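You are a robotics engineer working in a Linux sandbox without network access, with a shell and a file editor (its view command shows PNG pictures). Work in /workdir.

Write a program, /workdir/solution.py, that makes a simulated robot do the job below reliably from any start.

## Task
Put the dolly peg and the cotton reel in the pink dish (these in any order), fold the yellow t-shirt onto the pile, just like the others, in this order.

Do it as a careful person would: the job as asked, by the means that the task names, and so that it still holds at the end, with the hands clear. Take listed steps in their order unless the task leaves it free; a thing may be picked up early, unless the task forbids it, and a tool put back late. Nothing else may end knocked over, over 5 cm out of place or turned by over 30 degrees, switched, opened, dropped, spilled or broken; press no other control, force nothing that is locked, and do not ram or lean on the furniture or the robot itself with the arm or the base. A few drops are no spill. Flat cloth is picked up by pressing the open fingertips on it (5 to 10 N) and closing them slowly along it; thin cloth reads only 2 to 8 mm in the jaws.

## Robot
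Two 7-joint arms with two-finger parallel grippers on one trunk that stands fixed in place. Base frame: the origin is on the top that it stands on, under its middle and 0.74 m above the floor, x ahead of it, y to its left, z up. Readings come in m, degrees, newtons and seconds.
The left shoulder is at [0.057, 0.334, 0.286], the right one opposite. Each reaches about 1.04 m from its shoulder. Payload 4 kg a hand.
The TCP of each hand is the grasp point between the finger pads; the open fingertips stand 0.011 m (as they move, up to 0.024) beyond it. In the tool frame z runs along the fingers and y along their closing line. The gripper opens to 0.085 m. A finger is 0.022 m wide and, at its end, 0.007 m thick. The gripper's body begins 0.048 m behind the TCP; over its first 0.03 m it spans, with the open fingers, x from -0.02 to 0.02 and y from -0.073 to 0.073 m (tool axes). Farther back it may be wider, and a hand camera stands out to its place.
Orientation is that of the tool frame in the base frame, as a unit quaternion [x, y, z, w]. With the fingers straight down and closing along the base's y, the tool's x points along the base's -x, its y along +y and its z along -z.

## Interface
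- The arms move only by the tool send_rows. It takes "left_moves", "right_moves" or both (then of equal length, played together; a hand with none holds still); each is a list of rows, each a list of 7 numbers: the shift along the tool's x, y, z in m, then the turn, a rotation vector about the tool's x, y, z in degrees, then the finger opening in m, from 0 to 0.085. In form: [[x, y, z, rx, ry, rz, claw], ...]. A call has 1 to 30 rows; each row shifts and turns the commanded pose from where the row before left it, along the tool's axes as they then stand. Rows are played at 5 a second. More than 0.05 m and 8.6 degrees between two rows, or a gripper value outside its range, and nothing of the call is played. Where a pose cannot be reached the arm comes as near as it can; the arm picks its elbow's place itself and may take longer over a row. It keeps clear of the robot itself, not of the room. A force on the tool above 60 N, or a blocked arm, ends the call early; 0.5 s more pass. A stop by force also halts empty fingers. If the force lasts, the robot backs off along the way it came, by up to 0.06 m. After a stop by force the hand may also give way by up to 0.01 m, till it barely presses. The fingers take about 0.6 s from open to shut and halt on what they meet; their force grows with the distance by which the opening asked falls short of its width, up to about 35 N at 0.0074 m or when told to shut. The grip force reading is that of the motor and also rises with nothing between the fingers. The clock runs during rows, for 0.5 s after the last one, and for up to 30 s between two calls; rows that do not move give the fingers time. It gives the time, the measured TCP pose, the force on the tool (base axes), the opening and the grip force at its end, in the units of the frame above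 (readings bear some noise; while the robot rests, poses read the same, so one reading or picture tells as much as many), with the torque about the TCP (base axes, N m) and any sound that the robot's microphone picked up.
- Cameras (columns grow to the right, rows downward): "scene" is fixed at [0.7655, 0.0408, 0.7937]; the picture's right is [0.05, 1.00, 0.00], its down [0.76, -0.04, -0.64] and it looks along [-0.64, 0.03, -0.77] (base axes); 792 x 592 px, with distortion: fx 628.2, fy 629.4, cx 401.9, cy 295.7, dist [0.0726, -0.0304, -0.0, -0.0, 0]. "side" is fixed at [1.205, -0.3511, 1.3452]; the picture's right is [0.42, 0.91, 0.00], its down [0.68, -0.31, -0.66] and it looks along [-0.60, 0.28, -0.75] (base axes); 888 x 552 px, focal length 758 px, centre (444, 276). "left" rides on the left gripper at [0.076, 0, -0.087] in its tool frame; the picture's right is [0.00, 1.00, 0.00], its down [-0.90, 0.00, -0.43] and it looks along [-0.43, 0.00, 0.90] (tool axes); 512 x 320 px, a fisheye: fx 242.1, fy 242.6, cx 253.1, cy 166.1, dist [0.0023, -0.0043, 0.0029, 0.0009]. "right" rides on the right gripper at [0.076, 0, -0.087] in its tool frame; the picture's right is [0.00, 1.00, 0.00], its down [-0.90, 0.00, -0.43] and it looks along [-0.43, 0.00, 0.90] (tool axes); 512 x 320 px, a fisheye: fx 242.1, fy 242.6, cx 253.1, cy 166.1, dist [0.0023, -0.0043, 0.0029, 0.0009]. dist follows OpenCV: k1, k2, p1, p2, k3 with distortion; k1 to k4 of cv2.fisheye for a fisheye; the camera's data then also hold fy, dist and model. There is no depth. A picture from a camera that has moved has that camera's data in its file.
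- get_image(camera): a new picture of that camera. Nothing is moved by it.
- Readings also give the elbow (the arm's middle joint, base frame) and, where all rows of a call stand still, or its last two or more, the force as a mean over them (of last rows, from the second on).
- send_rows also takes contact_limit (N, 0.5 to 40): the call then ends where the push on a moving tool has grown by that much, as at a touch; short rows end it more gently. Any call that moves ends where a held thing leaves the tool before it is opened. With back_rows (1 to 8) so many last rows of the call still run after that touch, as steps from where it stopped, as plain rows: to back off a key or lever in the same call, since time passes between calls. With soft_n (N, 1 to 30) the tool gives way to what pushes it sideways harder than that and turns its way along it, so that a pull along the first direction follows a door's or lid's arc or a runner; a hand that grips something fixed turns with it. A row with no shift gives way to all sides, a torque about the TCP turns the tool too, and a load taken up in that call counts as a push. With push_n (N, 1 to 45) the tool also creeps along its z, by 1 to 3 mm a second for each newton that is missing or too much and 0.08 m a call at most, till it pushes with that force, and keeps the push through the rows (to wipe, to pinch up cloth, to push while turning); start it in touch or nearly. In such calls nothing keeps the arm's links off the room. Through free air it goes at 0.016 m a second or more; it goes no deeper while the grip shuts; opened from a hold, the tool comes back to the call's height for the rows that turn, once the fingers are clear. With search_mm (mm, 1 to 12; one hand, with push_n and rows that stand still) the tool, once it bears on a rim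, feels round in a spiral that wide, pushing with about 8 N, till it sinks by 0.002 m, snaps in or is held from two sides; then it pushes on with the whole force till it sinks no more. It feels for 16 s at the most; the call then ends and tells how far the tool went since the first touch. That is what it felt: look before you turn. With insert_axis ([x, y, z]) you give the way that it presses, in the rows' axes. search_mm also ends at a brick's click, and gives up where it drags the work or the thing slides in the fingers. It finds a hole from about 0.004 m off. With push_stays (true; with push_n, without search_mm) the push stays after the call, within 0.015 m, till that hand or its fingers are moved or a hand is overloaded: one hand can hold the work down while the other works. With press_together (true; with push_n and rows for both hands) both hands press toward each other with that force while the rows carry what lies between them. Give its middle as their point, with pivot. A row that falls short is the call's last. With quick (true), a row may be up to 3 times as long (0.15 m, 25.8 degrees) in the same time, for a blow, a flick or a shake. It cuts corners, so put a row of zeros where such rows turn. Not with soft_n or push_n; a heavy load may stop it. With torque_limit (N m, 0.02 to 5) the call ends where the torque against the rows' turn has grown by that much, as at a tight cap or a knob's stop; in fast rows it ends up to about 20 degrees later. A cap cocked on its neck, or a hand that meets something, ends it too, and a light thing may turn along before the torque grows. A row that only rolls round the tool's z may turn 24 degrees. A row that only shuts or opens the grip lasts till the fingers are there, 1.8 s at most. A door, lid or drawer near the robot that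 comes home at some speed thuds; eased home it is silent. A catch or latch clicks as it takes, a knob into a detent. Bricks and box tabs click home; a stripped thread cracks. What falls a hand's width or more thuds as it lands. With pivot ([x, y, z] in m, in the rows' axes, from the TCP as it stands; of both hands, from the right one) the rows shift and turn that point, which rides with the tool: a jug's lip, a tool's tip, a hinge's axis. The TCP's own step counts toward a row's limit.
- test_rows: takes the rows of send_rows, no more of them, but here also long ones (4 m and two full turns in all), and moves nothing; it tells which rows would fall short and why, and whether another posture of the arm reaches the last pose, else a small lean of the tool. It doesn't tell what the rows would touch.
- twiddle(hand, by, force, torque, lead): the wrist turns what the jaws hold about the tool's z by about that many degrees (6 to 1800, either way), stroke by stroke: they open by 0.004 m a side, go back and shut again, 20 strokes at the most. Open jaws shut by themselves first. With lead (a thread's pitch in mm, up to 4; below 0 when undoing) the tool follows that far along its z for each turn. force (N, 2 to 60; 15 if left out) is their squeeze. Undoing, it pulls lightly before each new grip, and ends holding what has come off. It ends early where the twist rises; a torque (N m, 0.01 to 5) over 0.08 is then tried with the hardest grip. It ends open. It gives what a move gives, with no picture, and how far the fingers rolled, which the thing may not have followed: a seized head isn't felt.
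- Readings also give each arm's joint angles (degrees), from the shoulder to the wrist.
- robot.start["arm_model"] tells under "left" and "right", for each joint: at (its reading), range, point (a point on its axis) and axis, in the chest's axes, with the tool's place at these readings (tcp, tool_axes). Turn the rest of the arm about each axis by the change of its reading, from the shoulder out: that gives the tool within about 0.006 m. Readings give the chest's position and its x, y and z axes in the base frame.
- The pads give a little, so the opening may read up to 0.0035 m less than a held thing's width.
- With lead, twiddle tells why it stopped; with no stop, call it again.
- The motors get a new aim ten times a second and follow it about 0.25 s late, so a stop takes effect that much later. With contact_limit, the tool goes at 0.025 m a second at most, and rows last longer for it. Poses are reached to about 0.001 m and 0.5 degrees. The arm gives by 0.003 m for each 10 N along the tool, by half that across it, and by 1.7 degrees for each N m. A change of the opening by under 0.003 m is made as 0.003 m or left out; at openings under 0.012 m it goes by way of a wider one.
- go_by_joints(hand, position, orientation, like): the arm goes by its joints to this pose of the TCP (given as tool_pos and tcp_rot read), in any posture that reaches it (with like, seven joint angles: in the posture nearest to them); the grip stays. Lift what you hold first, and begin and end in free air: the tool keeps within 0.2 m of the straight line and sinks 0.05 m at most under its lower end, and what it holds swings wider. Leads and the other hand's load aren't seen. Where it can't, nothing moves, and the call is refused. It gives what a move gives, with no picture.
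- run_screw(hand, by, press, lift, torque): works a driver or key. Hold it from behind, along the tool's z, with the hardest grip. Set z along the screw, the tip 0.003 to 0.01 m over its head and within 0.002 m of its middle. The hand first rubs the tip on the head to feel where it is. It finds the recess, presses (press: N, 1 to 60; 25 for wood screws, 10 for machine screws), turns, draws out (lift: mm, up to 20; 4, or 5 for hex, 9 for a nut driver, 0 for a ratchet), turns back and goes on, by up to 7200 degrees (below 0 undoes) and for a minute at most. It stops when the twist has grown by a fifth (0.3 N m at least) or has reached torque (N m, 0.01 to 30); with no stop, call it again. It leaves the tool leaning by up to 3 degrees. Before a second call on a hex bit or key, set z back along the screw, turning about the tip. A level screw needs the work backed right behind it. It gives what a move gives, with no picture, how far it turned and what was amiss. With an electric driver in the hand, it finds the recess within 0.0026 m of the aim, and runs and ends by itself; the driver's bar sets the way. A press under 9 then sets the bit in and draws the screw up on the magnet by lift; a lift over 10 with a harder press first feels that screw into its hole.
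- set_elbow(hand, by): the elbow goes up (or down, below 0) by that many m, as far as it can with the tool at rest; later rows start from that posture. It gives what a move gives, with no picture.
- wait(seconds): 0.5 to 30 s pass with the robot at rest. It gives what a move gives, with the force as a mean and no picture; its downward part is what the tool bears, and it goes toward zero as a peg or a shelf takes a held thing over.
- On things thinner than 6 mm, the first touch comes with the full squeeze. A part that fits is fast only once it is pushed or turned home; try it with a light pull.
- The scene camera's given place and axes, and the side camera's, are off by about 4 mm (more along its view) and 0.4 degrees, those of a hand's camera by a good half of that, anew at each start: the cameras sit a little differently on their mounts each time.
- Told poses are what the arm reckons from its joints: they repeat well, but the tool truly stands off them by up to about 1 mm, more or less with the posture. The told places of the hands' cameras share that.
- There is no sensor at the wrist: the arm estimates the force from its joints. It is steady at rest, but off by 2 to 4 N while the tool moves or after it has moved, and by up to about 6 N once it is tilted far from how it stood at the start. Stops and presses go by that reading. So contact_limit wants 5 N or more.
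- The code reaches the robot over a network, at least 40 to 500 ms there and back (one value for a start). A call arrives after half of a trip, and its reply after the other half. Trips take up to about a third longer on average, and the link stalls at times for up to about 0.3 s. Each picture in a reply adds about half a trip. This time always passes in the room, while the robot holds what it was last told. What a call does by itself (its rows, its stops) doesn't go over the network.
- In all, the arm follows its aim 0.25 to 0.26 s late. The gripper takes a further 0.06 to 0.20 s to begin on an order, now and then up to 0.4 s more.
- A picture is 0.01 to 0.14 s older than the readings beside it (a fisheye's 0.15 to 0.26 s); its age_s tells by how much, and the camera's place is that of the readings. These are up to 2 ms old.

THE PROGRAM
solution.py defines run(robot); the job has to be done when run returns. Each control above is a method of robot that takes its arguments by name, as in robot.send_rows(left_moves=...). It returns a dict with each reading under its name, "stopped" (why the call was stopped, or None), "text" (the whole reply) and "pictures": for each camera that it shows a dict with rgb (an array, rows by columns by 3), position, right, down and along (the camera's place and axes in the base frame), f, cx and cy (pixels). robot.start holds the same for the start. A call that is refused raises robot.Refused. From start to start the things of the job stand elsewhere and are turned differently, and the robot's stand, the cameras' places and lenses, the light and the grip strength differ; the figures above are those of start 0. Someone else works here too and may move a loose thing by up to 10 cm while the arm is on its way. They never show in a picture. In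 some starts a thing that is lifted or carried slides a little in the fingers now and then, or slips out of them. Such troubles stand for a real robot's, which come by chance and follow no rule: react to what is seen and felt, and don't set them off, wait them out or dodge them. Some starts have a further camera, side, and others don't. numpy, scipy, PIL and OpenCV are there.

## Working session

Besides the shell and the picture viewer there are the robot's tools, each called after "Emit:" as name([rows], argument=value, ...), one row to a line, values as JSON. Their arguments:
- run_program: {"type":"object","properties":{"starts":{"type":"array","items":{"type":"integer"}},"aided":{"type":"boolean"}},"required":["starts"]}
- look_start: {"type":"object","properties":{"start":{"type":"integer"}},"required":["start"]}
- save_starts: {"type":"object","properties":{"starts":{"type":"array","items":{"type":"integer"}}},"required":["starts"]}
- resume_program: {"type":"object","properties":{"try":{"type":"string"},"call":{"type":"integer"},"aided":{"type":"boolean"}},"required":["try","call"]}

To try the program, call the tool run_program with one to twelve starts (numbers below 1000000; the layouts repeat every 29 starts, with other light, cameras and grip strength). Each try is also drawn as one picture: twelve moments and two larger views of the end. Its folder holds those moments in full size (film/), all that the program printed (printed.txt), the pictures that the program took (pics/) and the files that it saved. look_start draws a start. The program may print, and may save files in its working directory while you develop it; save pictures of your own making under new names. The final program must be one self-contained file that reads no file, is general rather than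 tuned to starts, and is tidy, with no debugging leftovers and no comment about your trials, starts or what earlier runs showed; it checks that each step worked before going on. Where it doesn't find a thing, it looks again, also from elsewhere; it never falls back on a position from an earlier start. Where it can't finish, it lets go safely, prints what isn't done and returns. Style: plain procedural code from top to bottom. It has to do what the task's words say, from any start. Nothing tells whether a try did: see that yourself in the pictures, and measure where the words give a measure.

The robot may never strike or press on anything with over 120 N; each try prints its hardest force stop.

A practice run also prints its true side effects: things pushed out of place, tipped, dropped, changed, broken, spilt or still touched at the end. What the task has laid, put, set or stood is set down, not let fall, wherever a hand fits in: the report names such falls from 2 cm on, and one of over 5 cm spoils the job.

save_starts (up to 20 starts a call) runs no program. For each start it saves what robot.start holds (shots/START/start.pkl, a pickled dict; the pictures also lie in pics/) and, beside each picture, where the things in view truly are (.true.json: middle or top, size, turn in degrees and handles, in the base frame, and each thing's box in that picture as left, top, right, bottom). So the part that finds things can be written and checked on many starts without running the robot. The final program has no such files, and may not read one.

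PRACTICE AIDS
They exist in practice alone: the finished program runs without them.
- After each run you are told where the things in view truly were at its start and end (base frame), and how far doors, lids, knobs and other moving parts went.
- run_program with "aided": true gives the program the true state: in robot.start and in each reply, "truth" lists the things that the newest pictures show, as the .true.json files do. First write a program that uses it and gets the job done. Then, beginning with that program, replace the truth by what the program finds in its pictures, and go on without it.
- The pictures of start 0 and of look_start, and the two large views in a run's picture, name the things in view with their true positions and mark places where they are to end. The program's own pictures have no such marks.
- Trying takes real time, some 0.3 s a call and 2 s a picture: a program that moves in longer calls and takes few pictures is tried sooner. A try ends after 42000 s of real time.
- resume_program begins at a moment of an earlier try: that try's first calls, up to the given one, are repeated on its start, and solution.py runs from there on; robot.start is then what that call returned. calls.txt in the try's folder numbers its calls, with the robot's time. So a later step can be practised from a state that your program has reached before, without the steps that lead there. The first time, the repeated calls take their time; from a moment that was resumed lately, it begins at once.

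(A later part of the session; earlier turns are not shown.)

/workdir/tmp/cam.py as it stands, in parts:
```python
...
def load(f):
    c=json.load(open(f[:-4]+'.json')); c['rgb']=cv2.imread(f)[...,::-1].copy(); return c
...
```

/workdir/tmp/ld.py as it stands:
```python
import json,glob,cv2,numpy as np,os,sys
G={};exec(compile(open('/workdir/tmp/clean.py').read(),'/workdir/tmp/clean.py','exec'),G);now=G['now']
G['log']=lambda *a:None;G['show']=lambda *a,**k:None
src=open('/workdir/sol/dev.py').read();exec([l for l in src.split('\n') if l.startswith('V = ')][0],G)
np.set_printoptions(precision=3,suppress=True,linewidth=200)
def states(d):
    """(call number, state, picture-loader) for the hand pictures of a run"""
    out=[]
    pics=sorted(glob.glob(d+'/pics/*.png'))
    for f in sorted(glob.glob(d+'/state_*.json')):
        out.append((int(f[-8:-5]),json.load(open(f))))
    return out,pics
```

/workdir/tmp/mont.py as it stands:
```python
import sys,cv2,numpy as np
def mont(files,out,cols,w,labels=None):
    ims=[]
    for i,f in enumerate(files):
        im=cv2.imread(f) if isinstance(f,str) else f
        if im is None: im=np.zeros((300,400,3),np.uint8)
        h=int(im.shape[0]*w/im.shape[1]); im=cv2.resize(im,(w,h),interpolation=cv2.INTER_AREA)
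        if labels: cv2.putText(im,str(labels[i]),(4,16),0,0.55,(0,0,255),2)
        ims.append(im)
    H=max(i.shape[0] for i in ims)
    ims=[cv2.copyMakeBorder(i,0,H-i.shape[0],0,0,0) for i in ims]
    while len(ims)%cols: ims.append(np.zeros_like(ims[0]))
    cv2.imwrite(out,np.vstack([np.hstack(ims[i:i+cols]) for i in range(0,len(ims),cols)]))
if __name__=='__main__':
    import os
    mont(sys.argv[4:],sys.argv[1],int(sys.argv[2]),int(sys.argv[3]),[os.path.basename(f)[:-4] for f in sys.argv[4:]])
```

View /workdir/tmp/a.png

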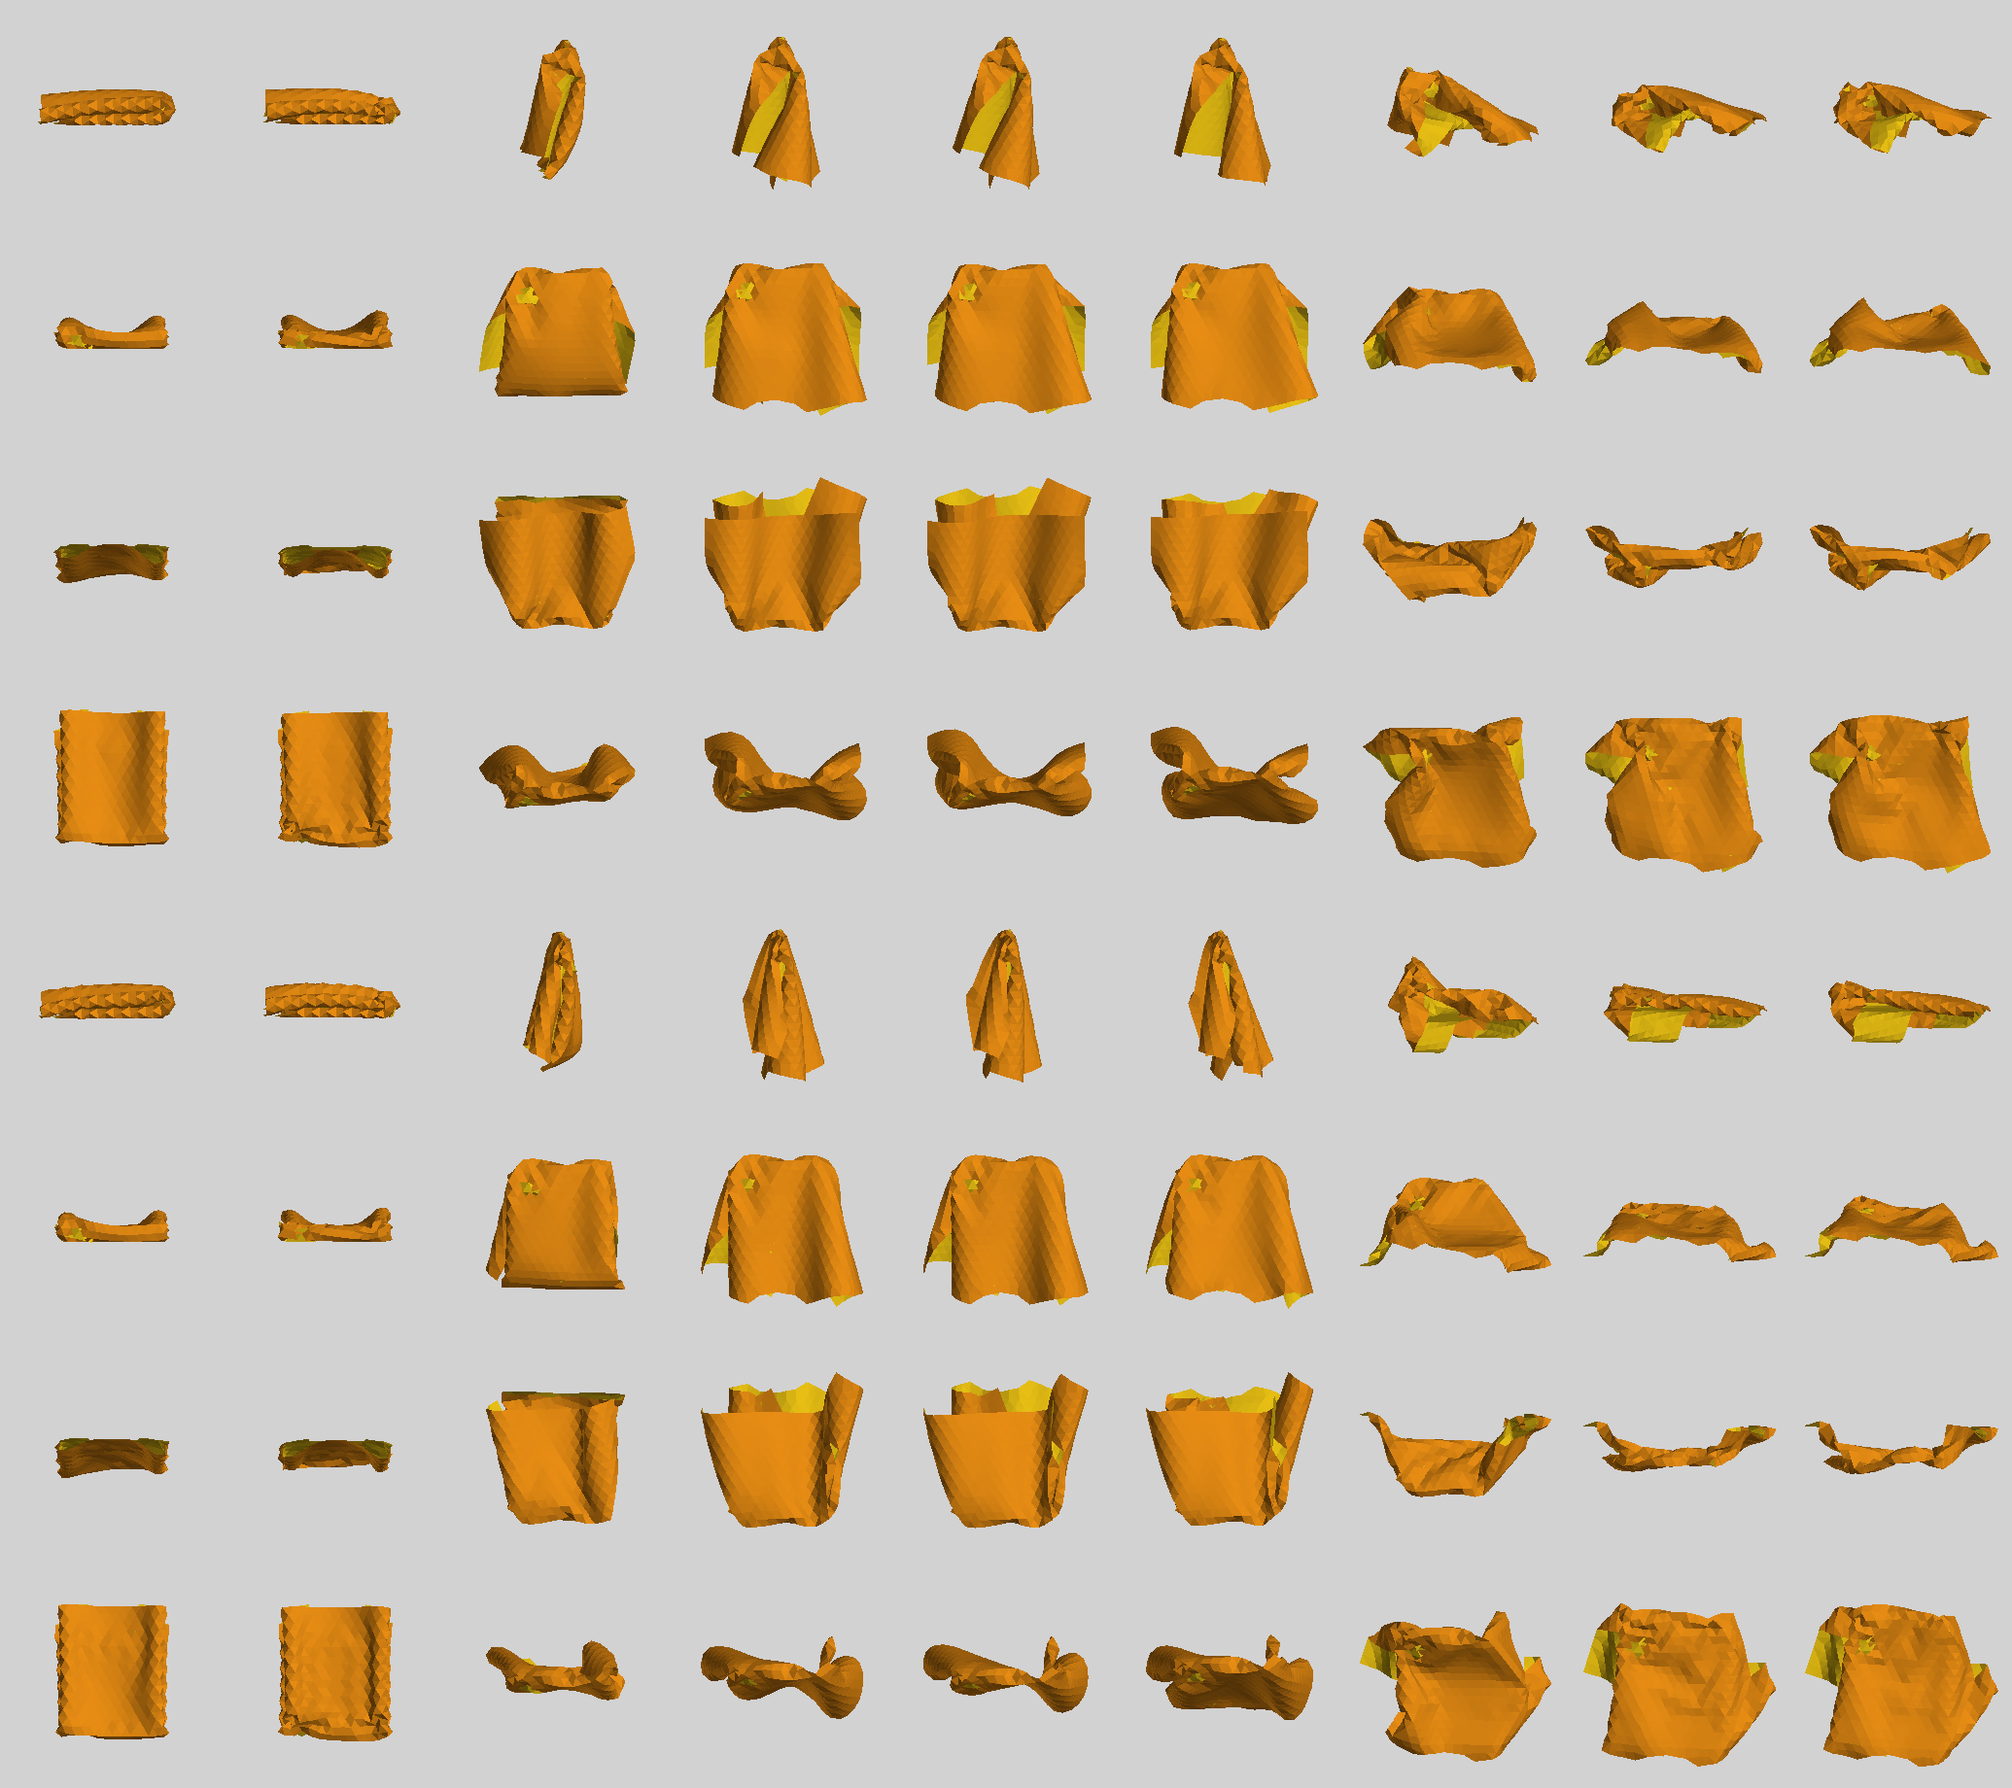

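View /workdir/tmp/b.png

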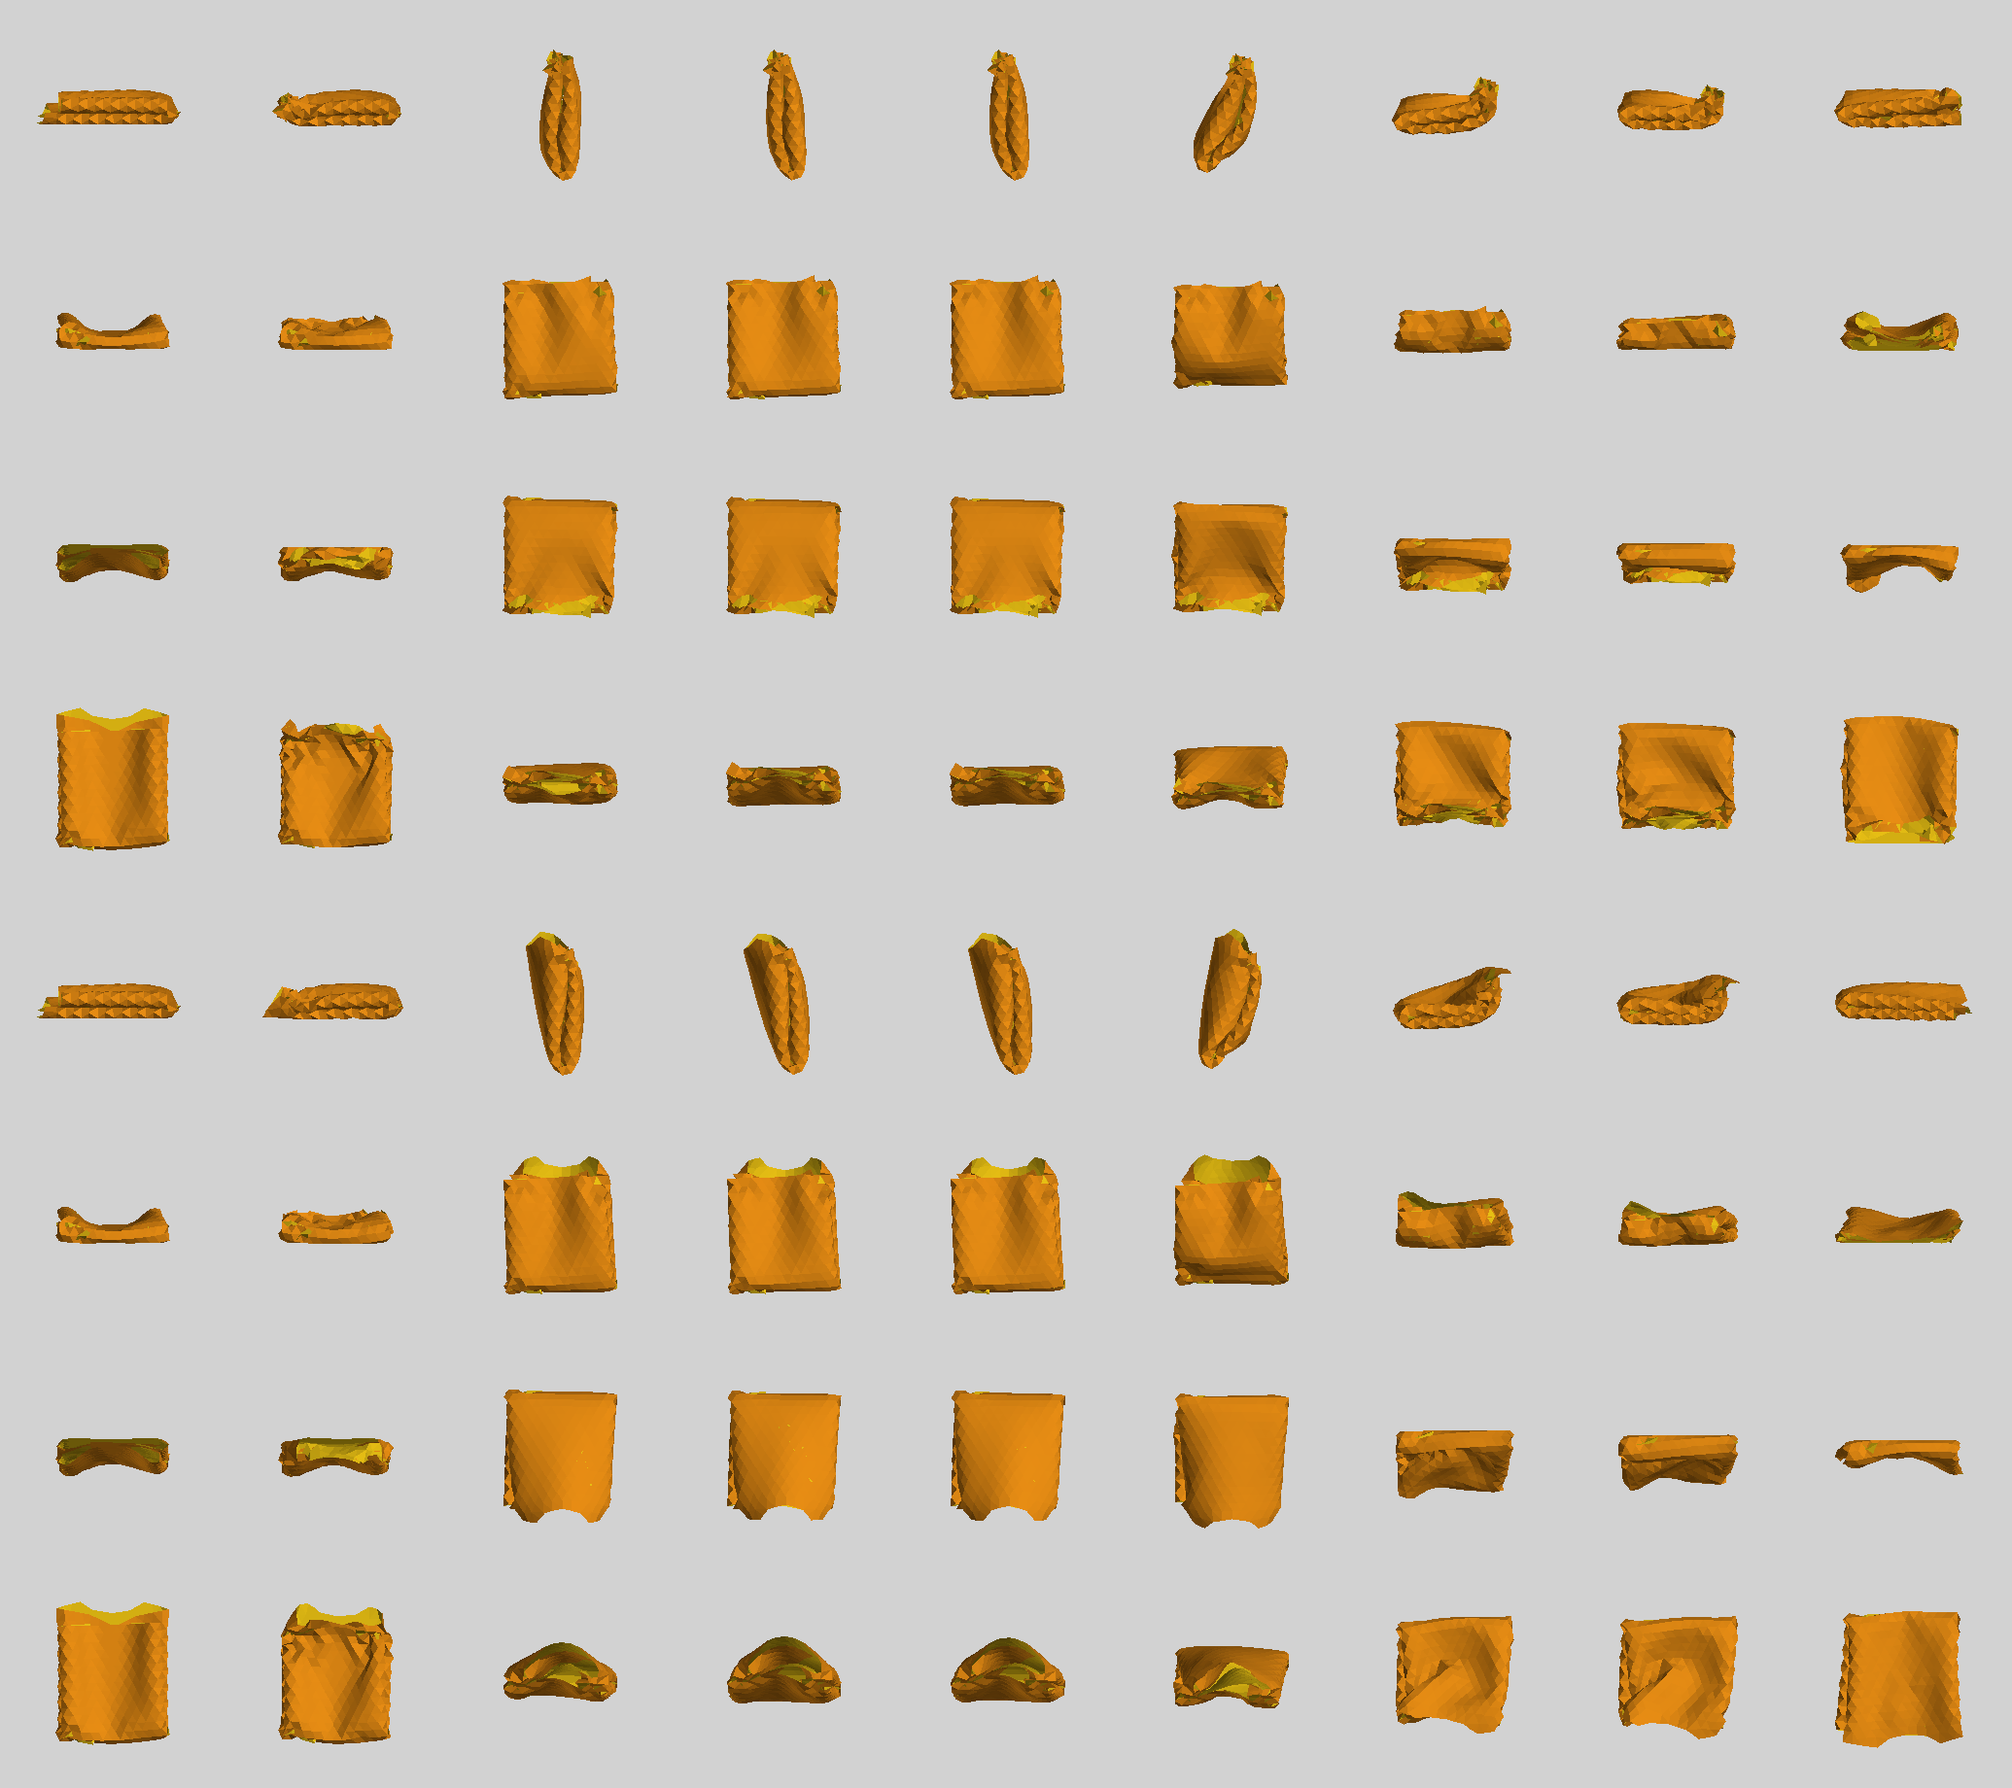

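```bash
cd /workdir/tmp; python fs2.py 012 | sort -k7,7 -r | cut -c1-150 | head -42; python - <<'E'
import json,glob
for n in range(29):
    f=glob.glob(f'/workdir/shots/{n}/pics/*.true.json')
    for p in f:
        T=json.load(open(p));T=T if isinstance(T,list) else T.get('things',[])
        r=[t for t in T if t['name']=='cotton reel']
        if r: print(n,{k:v for k,v in r[0].items() if k not in('name','box')},end='\n' );break
E
```

```text
012_start10 124 OK  err 0.015 fit 0.80 whole 0.84 apart 0.312 pit 0.97 sleeve 0.99 ang    5 area 0.099 up 1 [0.227 0.087 0.113 0.377]
012_start10 112 OK  err 0.016 fit 0.75 whole 0.84 apart 0.330 pit 0.91 sleeve 1.00 ang  -16 area 0.100 up 0 [0.229 0.089 0.115 0.398]
012_start2 140 OK  err 0.021 fit 0.73 whole 0.81 apart 0.324 pit 0.93 sleeve 0.99 ang   -3 area 0.090 up 1 [0.23  0.084 0.128 0.392]
012_start13 116 OK  err 0.035 fit 0.72 whole 0.60 apart 0.268 pit 0.74 sleeve 1.00 ang  -45 area 0.073 up 0 [0.234 0.091 0.133 0.339]
012_start7 119 OK  err 0.018 fit 0.71 whole 0.59 apart 0.300 pit 0.95 sleeve 0.97 ang  -51 area 0.088 up 1 [0.225 0.092 0.14  0.379]
012_start2 96 OK  err 0.008 fit 0.71 whole 0.73 apart 0.291 pit 0.83 sleeve 0.98 ang   54 area 0.094 up 0 [0.229 0.097 0.146 0.376]
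012_start13 130 OK  err 0.044 fit 0.71 whole 0.85 apart 0.327 pit 0.87 sleeve 1.00 ang  -10 area 0.096 up 0 [0.21  0.073 0.124 0.388]
012_start10 100 OK  err 0.017 fit 0.71 whole 0.68 apart 0.295 pit 0.89 sleeve 0.96 ang  -51 area 0.086 up 1 [0.228 0.097 0.123 0.372]
012_start22 89 --  err 0.306 fit 0.70 whole 0.56 apart 0.290 pit 0.67 sleeve 0.98 ang  -26 area 0.067 up 0 [0.229 0.089 0.11  0.353]
012_start1 104 OK  err 0.023 fit 0.68 whole 0.74 apart 0.291 pit 0.92 sleeve 1.00 ang  -38 area 0.096 up 1 [0.221 0.112 0.128 0.387]
012_start1 156 --  err 0.053 fit 0.67 whole 0.84 apart 0.294 pit 0.93 sleeve 1.00 ang    1 area 0.100 up 1 [0.203 0.073 0.13  0.359]
012_start0 120 OK  err 0.020 fit 0.67 whole 0.66 apart 0.309 pit 0.94 sleeve 0.97 ang  -51 area 0.099 up 1 [0.228 0.093 0.121 0.383]
012_start7 133 --  err 0.049 fit 0.66 whole 0.88 apart 0.331 pit 0.94 sleeve 1.00 ang   -9 area 0.102 up 0 [0.2   0.072 0.124 0.394]
012_start0 134 --  err 0.048 fit 0.65 whole 0.89 apart 0.333 pit 0.93 sleeve 0.99 ang   -9 area 0.103 up 0 [0.2   0.075 0.131 0.401]
012_start5 141 OK  err 0.019 fit 0.64 whole 0.56 apart 0.313 pit 0.99 sleeve 0.98 ang   11 area 0.063 up 1 [0.224 0.089 0.098 0.375]
012_start5 113 OK  err 0.015 fit 0.64 whole 0.56 apart 0.304 pit 0.20 sleeve 1.00 ang  -48 area 0.082 up 0 [0.236 0.091 0.166 0.387]
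012_start3 211 OK  err 0.025 fit 0.64 whole 0.66 apart 0.305 pit 0.87 sleeve 1.00 ang  -51 area 0.096 up 1 [0.227 0.104 0.101 0.381]
012_start10 138 OK  err 0.024 fit 0.64 whole 0.85 apart 0.313 pit 0.92 sleeve 0.84 ang    5 area 0.103 up 0 [0.219 0.09  0.124 0.388]
012_start1 142 OK  err 0.023 fit 0.64 whole 0.58 apart 0.277 pit 0.95 sleeve 0.98 ang   -2 area 0.068 up 0 [0.228 0.096 0.15  0.362]
012_start3 225 --  err 0.101 fit 0.63 whole 0.63 apart 0.289 pit 0.79 sleeve 1.00 ang  -32 area 0.075 up 0 [0.234 0.095 0.067 0.331]
012_start1 118 --  err 0.048 fit 0.62 whole 0.83 apart 0.276 pit 0.90 sleeve 1.00 ang  -14 area 0.099 up 0 [0.188 0.068 0.166 0.343]
012_start5 157 OK  err 0.037 fit 0.60 whole 0.89 apart 0.335 pit 1.00 sleeve 1.00 ang   -5 area 0.113 up 1 [0.179 0.061 0.142 0.394]
012_start5 127 OK  err 0.044 fit 0.60 whole 0.72 apart 0.219 pit 0.71 sleeve 1.00 ang  -10 area 0.084 up 0 [0.201 0.07  0.128 0.276]
012_start9 103 OK  err 0.033 fit 0.59 whole 0.65 apart 0.260 pit 0.92 sleeve 0.88 ang   15 area 0.076 up 0 [0.245 0.082 0.127 0.313]
012_start9 146 OK  err 0.036 fit 0.58 whole 0.59 apart 0.256 pit 0.94 sleeve 0.79 ang   15 area 0.069 up 0 [0.226 0.07  0.131 0.307]
012_start6 115 OK  err 0.021 fit 0.58 whole 0.65 apart 0.263 pit 0.97 sleeve 0.72 ang   20 area 0.077 up 0 [0.249 0.078 0.118 0.306]
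012_start12 118 --  err 0.302 fit 0.58 whole 0.56 apart 0.293 pit 0.26 sleeve 1.00 ang  -42 area 0.074 up 0 [0.227 0.086 0.154 0.37 ]
012_start10 84 --  err 0.230 fit 0.58 whole 0.37 apart 0.215 pit 0.70 sleeve 0.85 ang  -29 area 0.043 up 0 [0.213 0.104 0.139 0.305]
012_start6 101 OK  err 0.034 fit 0.57 whole 0.63 apart 0.257 pit 0.90 sleeve 0.84 ang   15 area 0.073 up 0 [0.243 0.078 0.127 0.308]
012_start2 152 OK  err 0.036 fit 0.57 whole 0.86 apart 0.333 pit 0.94 sleeve 1.00 ang    0 area 0.114 up 0 [0.178 0.066 0.14  0.397]
012_start9 132 OK  err 0.023 fit 0.56 whole 0.68 apart 0.275 pit 0.85 sleeve 0.83 ang   24 area 0.080 up 0 [0.254 0.077 0.126 0.32 ]
012_start6 146 --  err 0.104 fit 0.55 whole 0.93 apart 0.214 pit 0.97 sleeve 0.98 ang   10 area 0.080 up 1 [0.215 0.086 0.128 0.281]
012_start3 177 --  err 0.320 fit 0.55 whole 0.55 apart 0.310 pit 0.00 sleeve 1.00 ang  -51 area 0.083 up 0 [0.229 0.077 0.205 0.386]
012_start22 137 OK  err 0.037 fit 0.55 whole 0.75 apart 0.301 pit 1.00 sleeve 0.84 ang   -3 area 0.101 up 0 [0.171 0.059 0.127 0.357]
012_start7 99 --  err 0.316 fit 0.54 whole 0.55 apart 0.303 pit 0.00 sleeve 0.98 ang  -58 area 0.085 up 0 [0.225 0.065 0.233 0.368]
012_start1 128 OK  err 0.019 fit 0.54 whole 0.76 apart 0.269 pit 1.00 sleeve 1.00 ang  -12 area 0.082 up 0 [0.169 0.081 0.147 0.349]
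012_start6 87 --  err 0.302 fit 0.53 whole 0.53 apart 0.288 pit 0.00 sleeve 1.00 ang  -51 area 0.081 up 0 [0.231 0.077 0.215 0.365]
012_start3 191 --  err 0.281 fit 0.53 whole 0.38 apart 0.275 pit 0.00 sleeve 1.00 ang  -38 area 0.056 up 0 [0.229 0.085 0.222 0.36 ]
012_start13 84 --  err 0.301 fit 0.53 whole 0.60 apart 0.289 pit 0.56 sleeve 0.96 ang  -42 area 0.080 up 0 [0.223 0.093 0.134 0.368]
012_start0 100 --  err 0.325 fit 0.53 whole 0.58 apart 0.304 pit 0.95 sleeve 0.37 ang  -58 area 0.085 up 0 [0.176 0.058 0.166 0.362]
012_start9 89 --  err 0.319 fit 0.52 whole 0.51 apart 0.301 pit 0.00 sleeve 1.00 ang  -51 area 0.076 up 0 [0.23  0.081 0.2   0.38 ]
012_start22 123 --  err 0.290 fit 0.52 whole 0.63 apart 0.277 pit 0.01 sleeve 1.00 ang   27 area 0.104 up 0 [0.229 0.081 0.127 0.339]
0 {'centre': [0.456, -0.14, 0.021], 'size': [0.032, 0.032, 0.042], 'yaw': 151.0, 'tilt': 0, 'foot_top_z': [0.0, 0.042]}
1 {'centre': [0.396, -0.108, 0.021], 'size': [0.032, 0.032, 0.042], 'yaw': -3.0, 'tilt': 0, 'foot_top_z': [0.0, 0.042]}
2 {'centre': [0.255, -0.532, 0.021], 'size': [0.032, 0.032, 0.042], 'yaw': 122.0, 'tilt': 0, 'foot_top_z': [0.0, 0.042]}
3 {'centre': [0.383, 0.076, 0.021], 'size': [0.032, 0.032, 0.042], 'yaw': 2.0, 'tilt': 0, 'foot_top_z': [0.0, 0.042]}
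4 {'centre': [0.418, -0.512, 0.021], 'size': [0.032, 0.032, 0.042], 'yaw': -90.0, 'tilt': 0, 'foot_top_z': [0.0, 0.042]}
5 {'centre': [0.198, 0.028, 0.021], 'size': [0.032, 0.032, 0.042], 'yaw': 69.0, 'tilt': 0, 'foot_top_z': [0.0, 0.042]}
6 {'centre': [0.337, -0.053, 0.021], 'size': [0.032, 0.032, 0.042], 'yaw': -52.0, 'tilt': 0, 'foot_top_z': [0.0, 0.042]}
7 {'centre': [0.438, -0.032, 0.021], 'size': [0.032, 0.032, 0.042], 'yaw': 32.0, 'tilt': 0, 'foot_top_z': [0.0, 0.042]}
8 {'centre': [0.33, -0.339, 0.021], 'size': [0.032, 0.032, 0.042], 'yaw': -158.0, 'tilt': 0, 'foot_top_z': [0.0, 0.042]}
9 {'centre': [0.417, 0.034, 0.021], 'size': [0.032, 0.032, 0.042], 'yaw': -26.0, 'tilt': 0, 'foot_top_z': [0.0, 0.042]}
10 {'centre': [0.02, 0.546, 0.021], 'size': [0.032, 0.032, 0.042], 'yaw': -80.0, 'tilt': 0, 'foot_top_z': [0.0, 0.042]}
11 {'centre': [0.01, 0.532, 0.021], 'size': [0.032, 0.032, 0.042], 'yaw': 93.0, 'tilt': 0, 'foot_top_z': [0.0, 0.042]}
12 {'centre': [0.403, 0.057, 0.021], 'size': [0.032, 0.032, 0.042], 'yaw': 106.0, 'tilt': 0, 'foot_top_z': [0.0, 0.042]}
13 {'centre': [0.376, -0.356, 0.021], 'size': [0.032, 0.032, 0.042], 'yaw': 53.0, 'tilt': 0, 'foot_top_z': [0.0, 0.042]}
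14 {'centre': [0.259, 0.07, 0.021], 'size': [0.032, 0.032, 0.042], 'yaw': 95.0, 'tilt': 0, 'foot_top_z': [0.0, 0.042]}
15 {'centre': [0.21, -0.497, 0.021], 'size': [0.032, 0.032, 0.042], 'yaw': -100.0, 'tilt': 0, 'foot_top_z': [0.0, 0.042]}
16 {'centre': [0.419, -0.473, 0.021], 'size': [0.032, 0.032, 0.042], 'yaw': -131.0, 'tilt': 0, 'foot_top_z': [0.0, 0.042]}
17 {'centre': [0.399, 0.033, 0.021], 'size': [0.032, 0.032, 0.042], 'yaw': 167.0, 'tilt': 0, 'foot_top_z': [0.0, 0.042]}
18 {'centre': [0.325, 0.071, 0.021], 'size': [0.032, 0.032, 0.042], 'yaw': 18.0, 'tilt': 0, 'foot_top_z': [0.0, 0.042]}
19 {'centre': [0.289, -0.127, 0.021], 'size': [0.032, 0.032, 0.042], 'yaw': 1.0, 'tilt': 0, 'foot_top_z': [0.0, 0.042]}
20 {'centre': [0.334, -0.014, 0.021], 'size': [0.032, 0.032, 0.042], 'yaw': -174.0, 'tilt': 0, 'foot_top_z': [0.0, 0.042]}
21 {'centre': [0.44, 0.101, 0.021], 'size': [0.032, 0.032, 0.042], 'yaw': 165.0, 'tilt': 0, 'foot_top_z': [0.0, 0.042]}
22 {'centre': [0.384, -0.172, 0.021], 'size': [0.032, 0.032, 0.042], 'yaw': -170.0, 'tilt': 0, 'foot_top_z': [0.0, 0.042]}
23 {'centre': [0.44, -0.077, 0.021], 'size': [0.032, 0.032, 0.042], 'yaw': -168.0, 'tilt': 0, 'foot_top_z': [0.0, 0.042]}
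24 {'centre': [0.346, -0.057, 0.021], 'size': [0.032, 0.032, 0.042], 'yaw': 70.0, 'tilt': 0, 'foot_top_z': [0.0, 0.042]}
25 {'centre': [0.404, -0.35, 0.021], 'size': [0.032, 0.032, 0.042], 'yaw': 80.0, 'tilt': 0, 'foot_top_z': [0.0, 0.042]}
26 {'centre': [0.356, -0.146, 0.021], 'size': [0.032, 0.032, 0.042], 'yaw': 51.0, 'tilt': 0, 'foot_top_z': [0.0, 0.042]}
27 {'centre': [0.327, 0.123, 0.021], 'size': [0.032, 0.032, 0.042], 'yaw': 42.0, 'tilt': 0, 'foot_top_z': [0.0, 0.042]}
28 {'centre': [0.274, 0.014, 0.021], 'size': [0.032, 0.032, 0.042], 'yaw': -164.0, 'tilt': 0, 'foot_top_z': [0.0, 0.042]}
```

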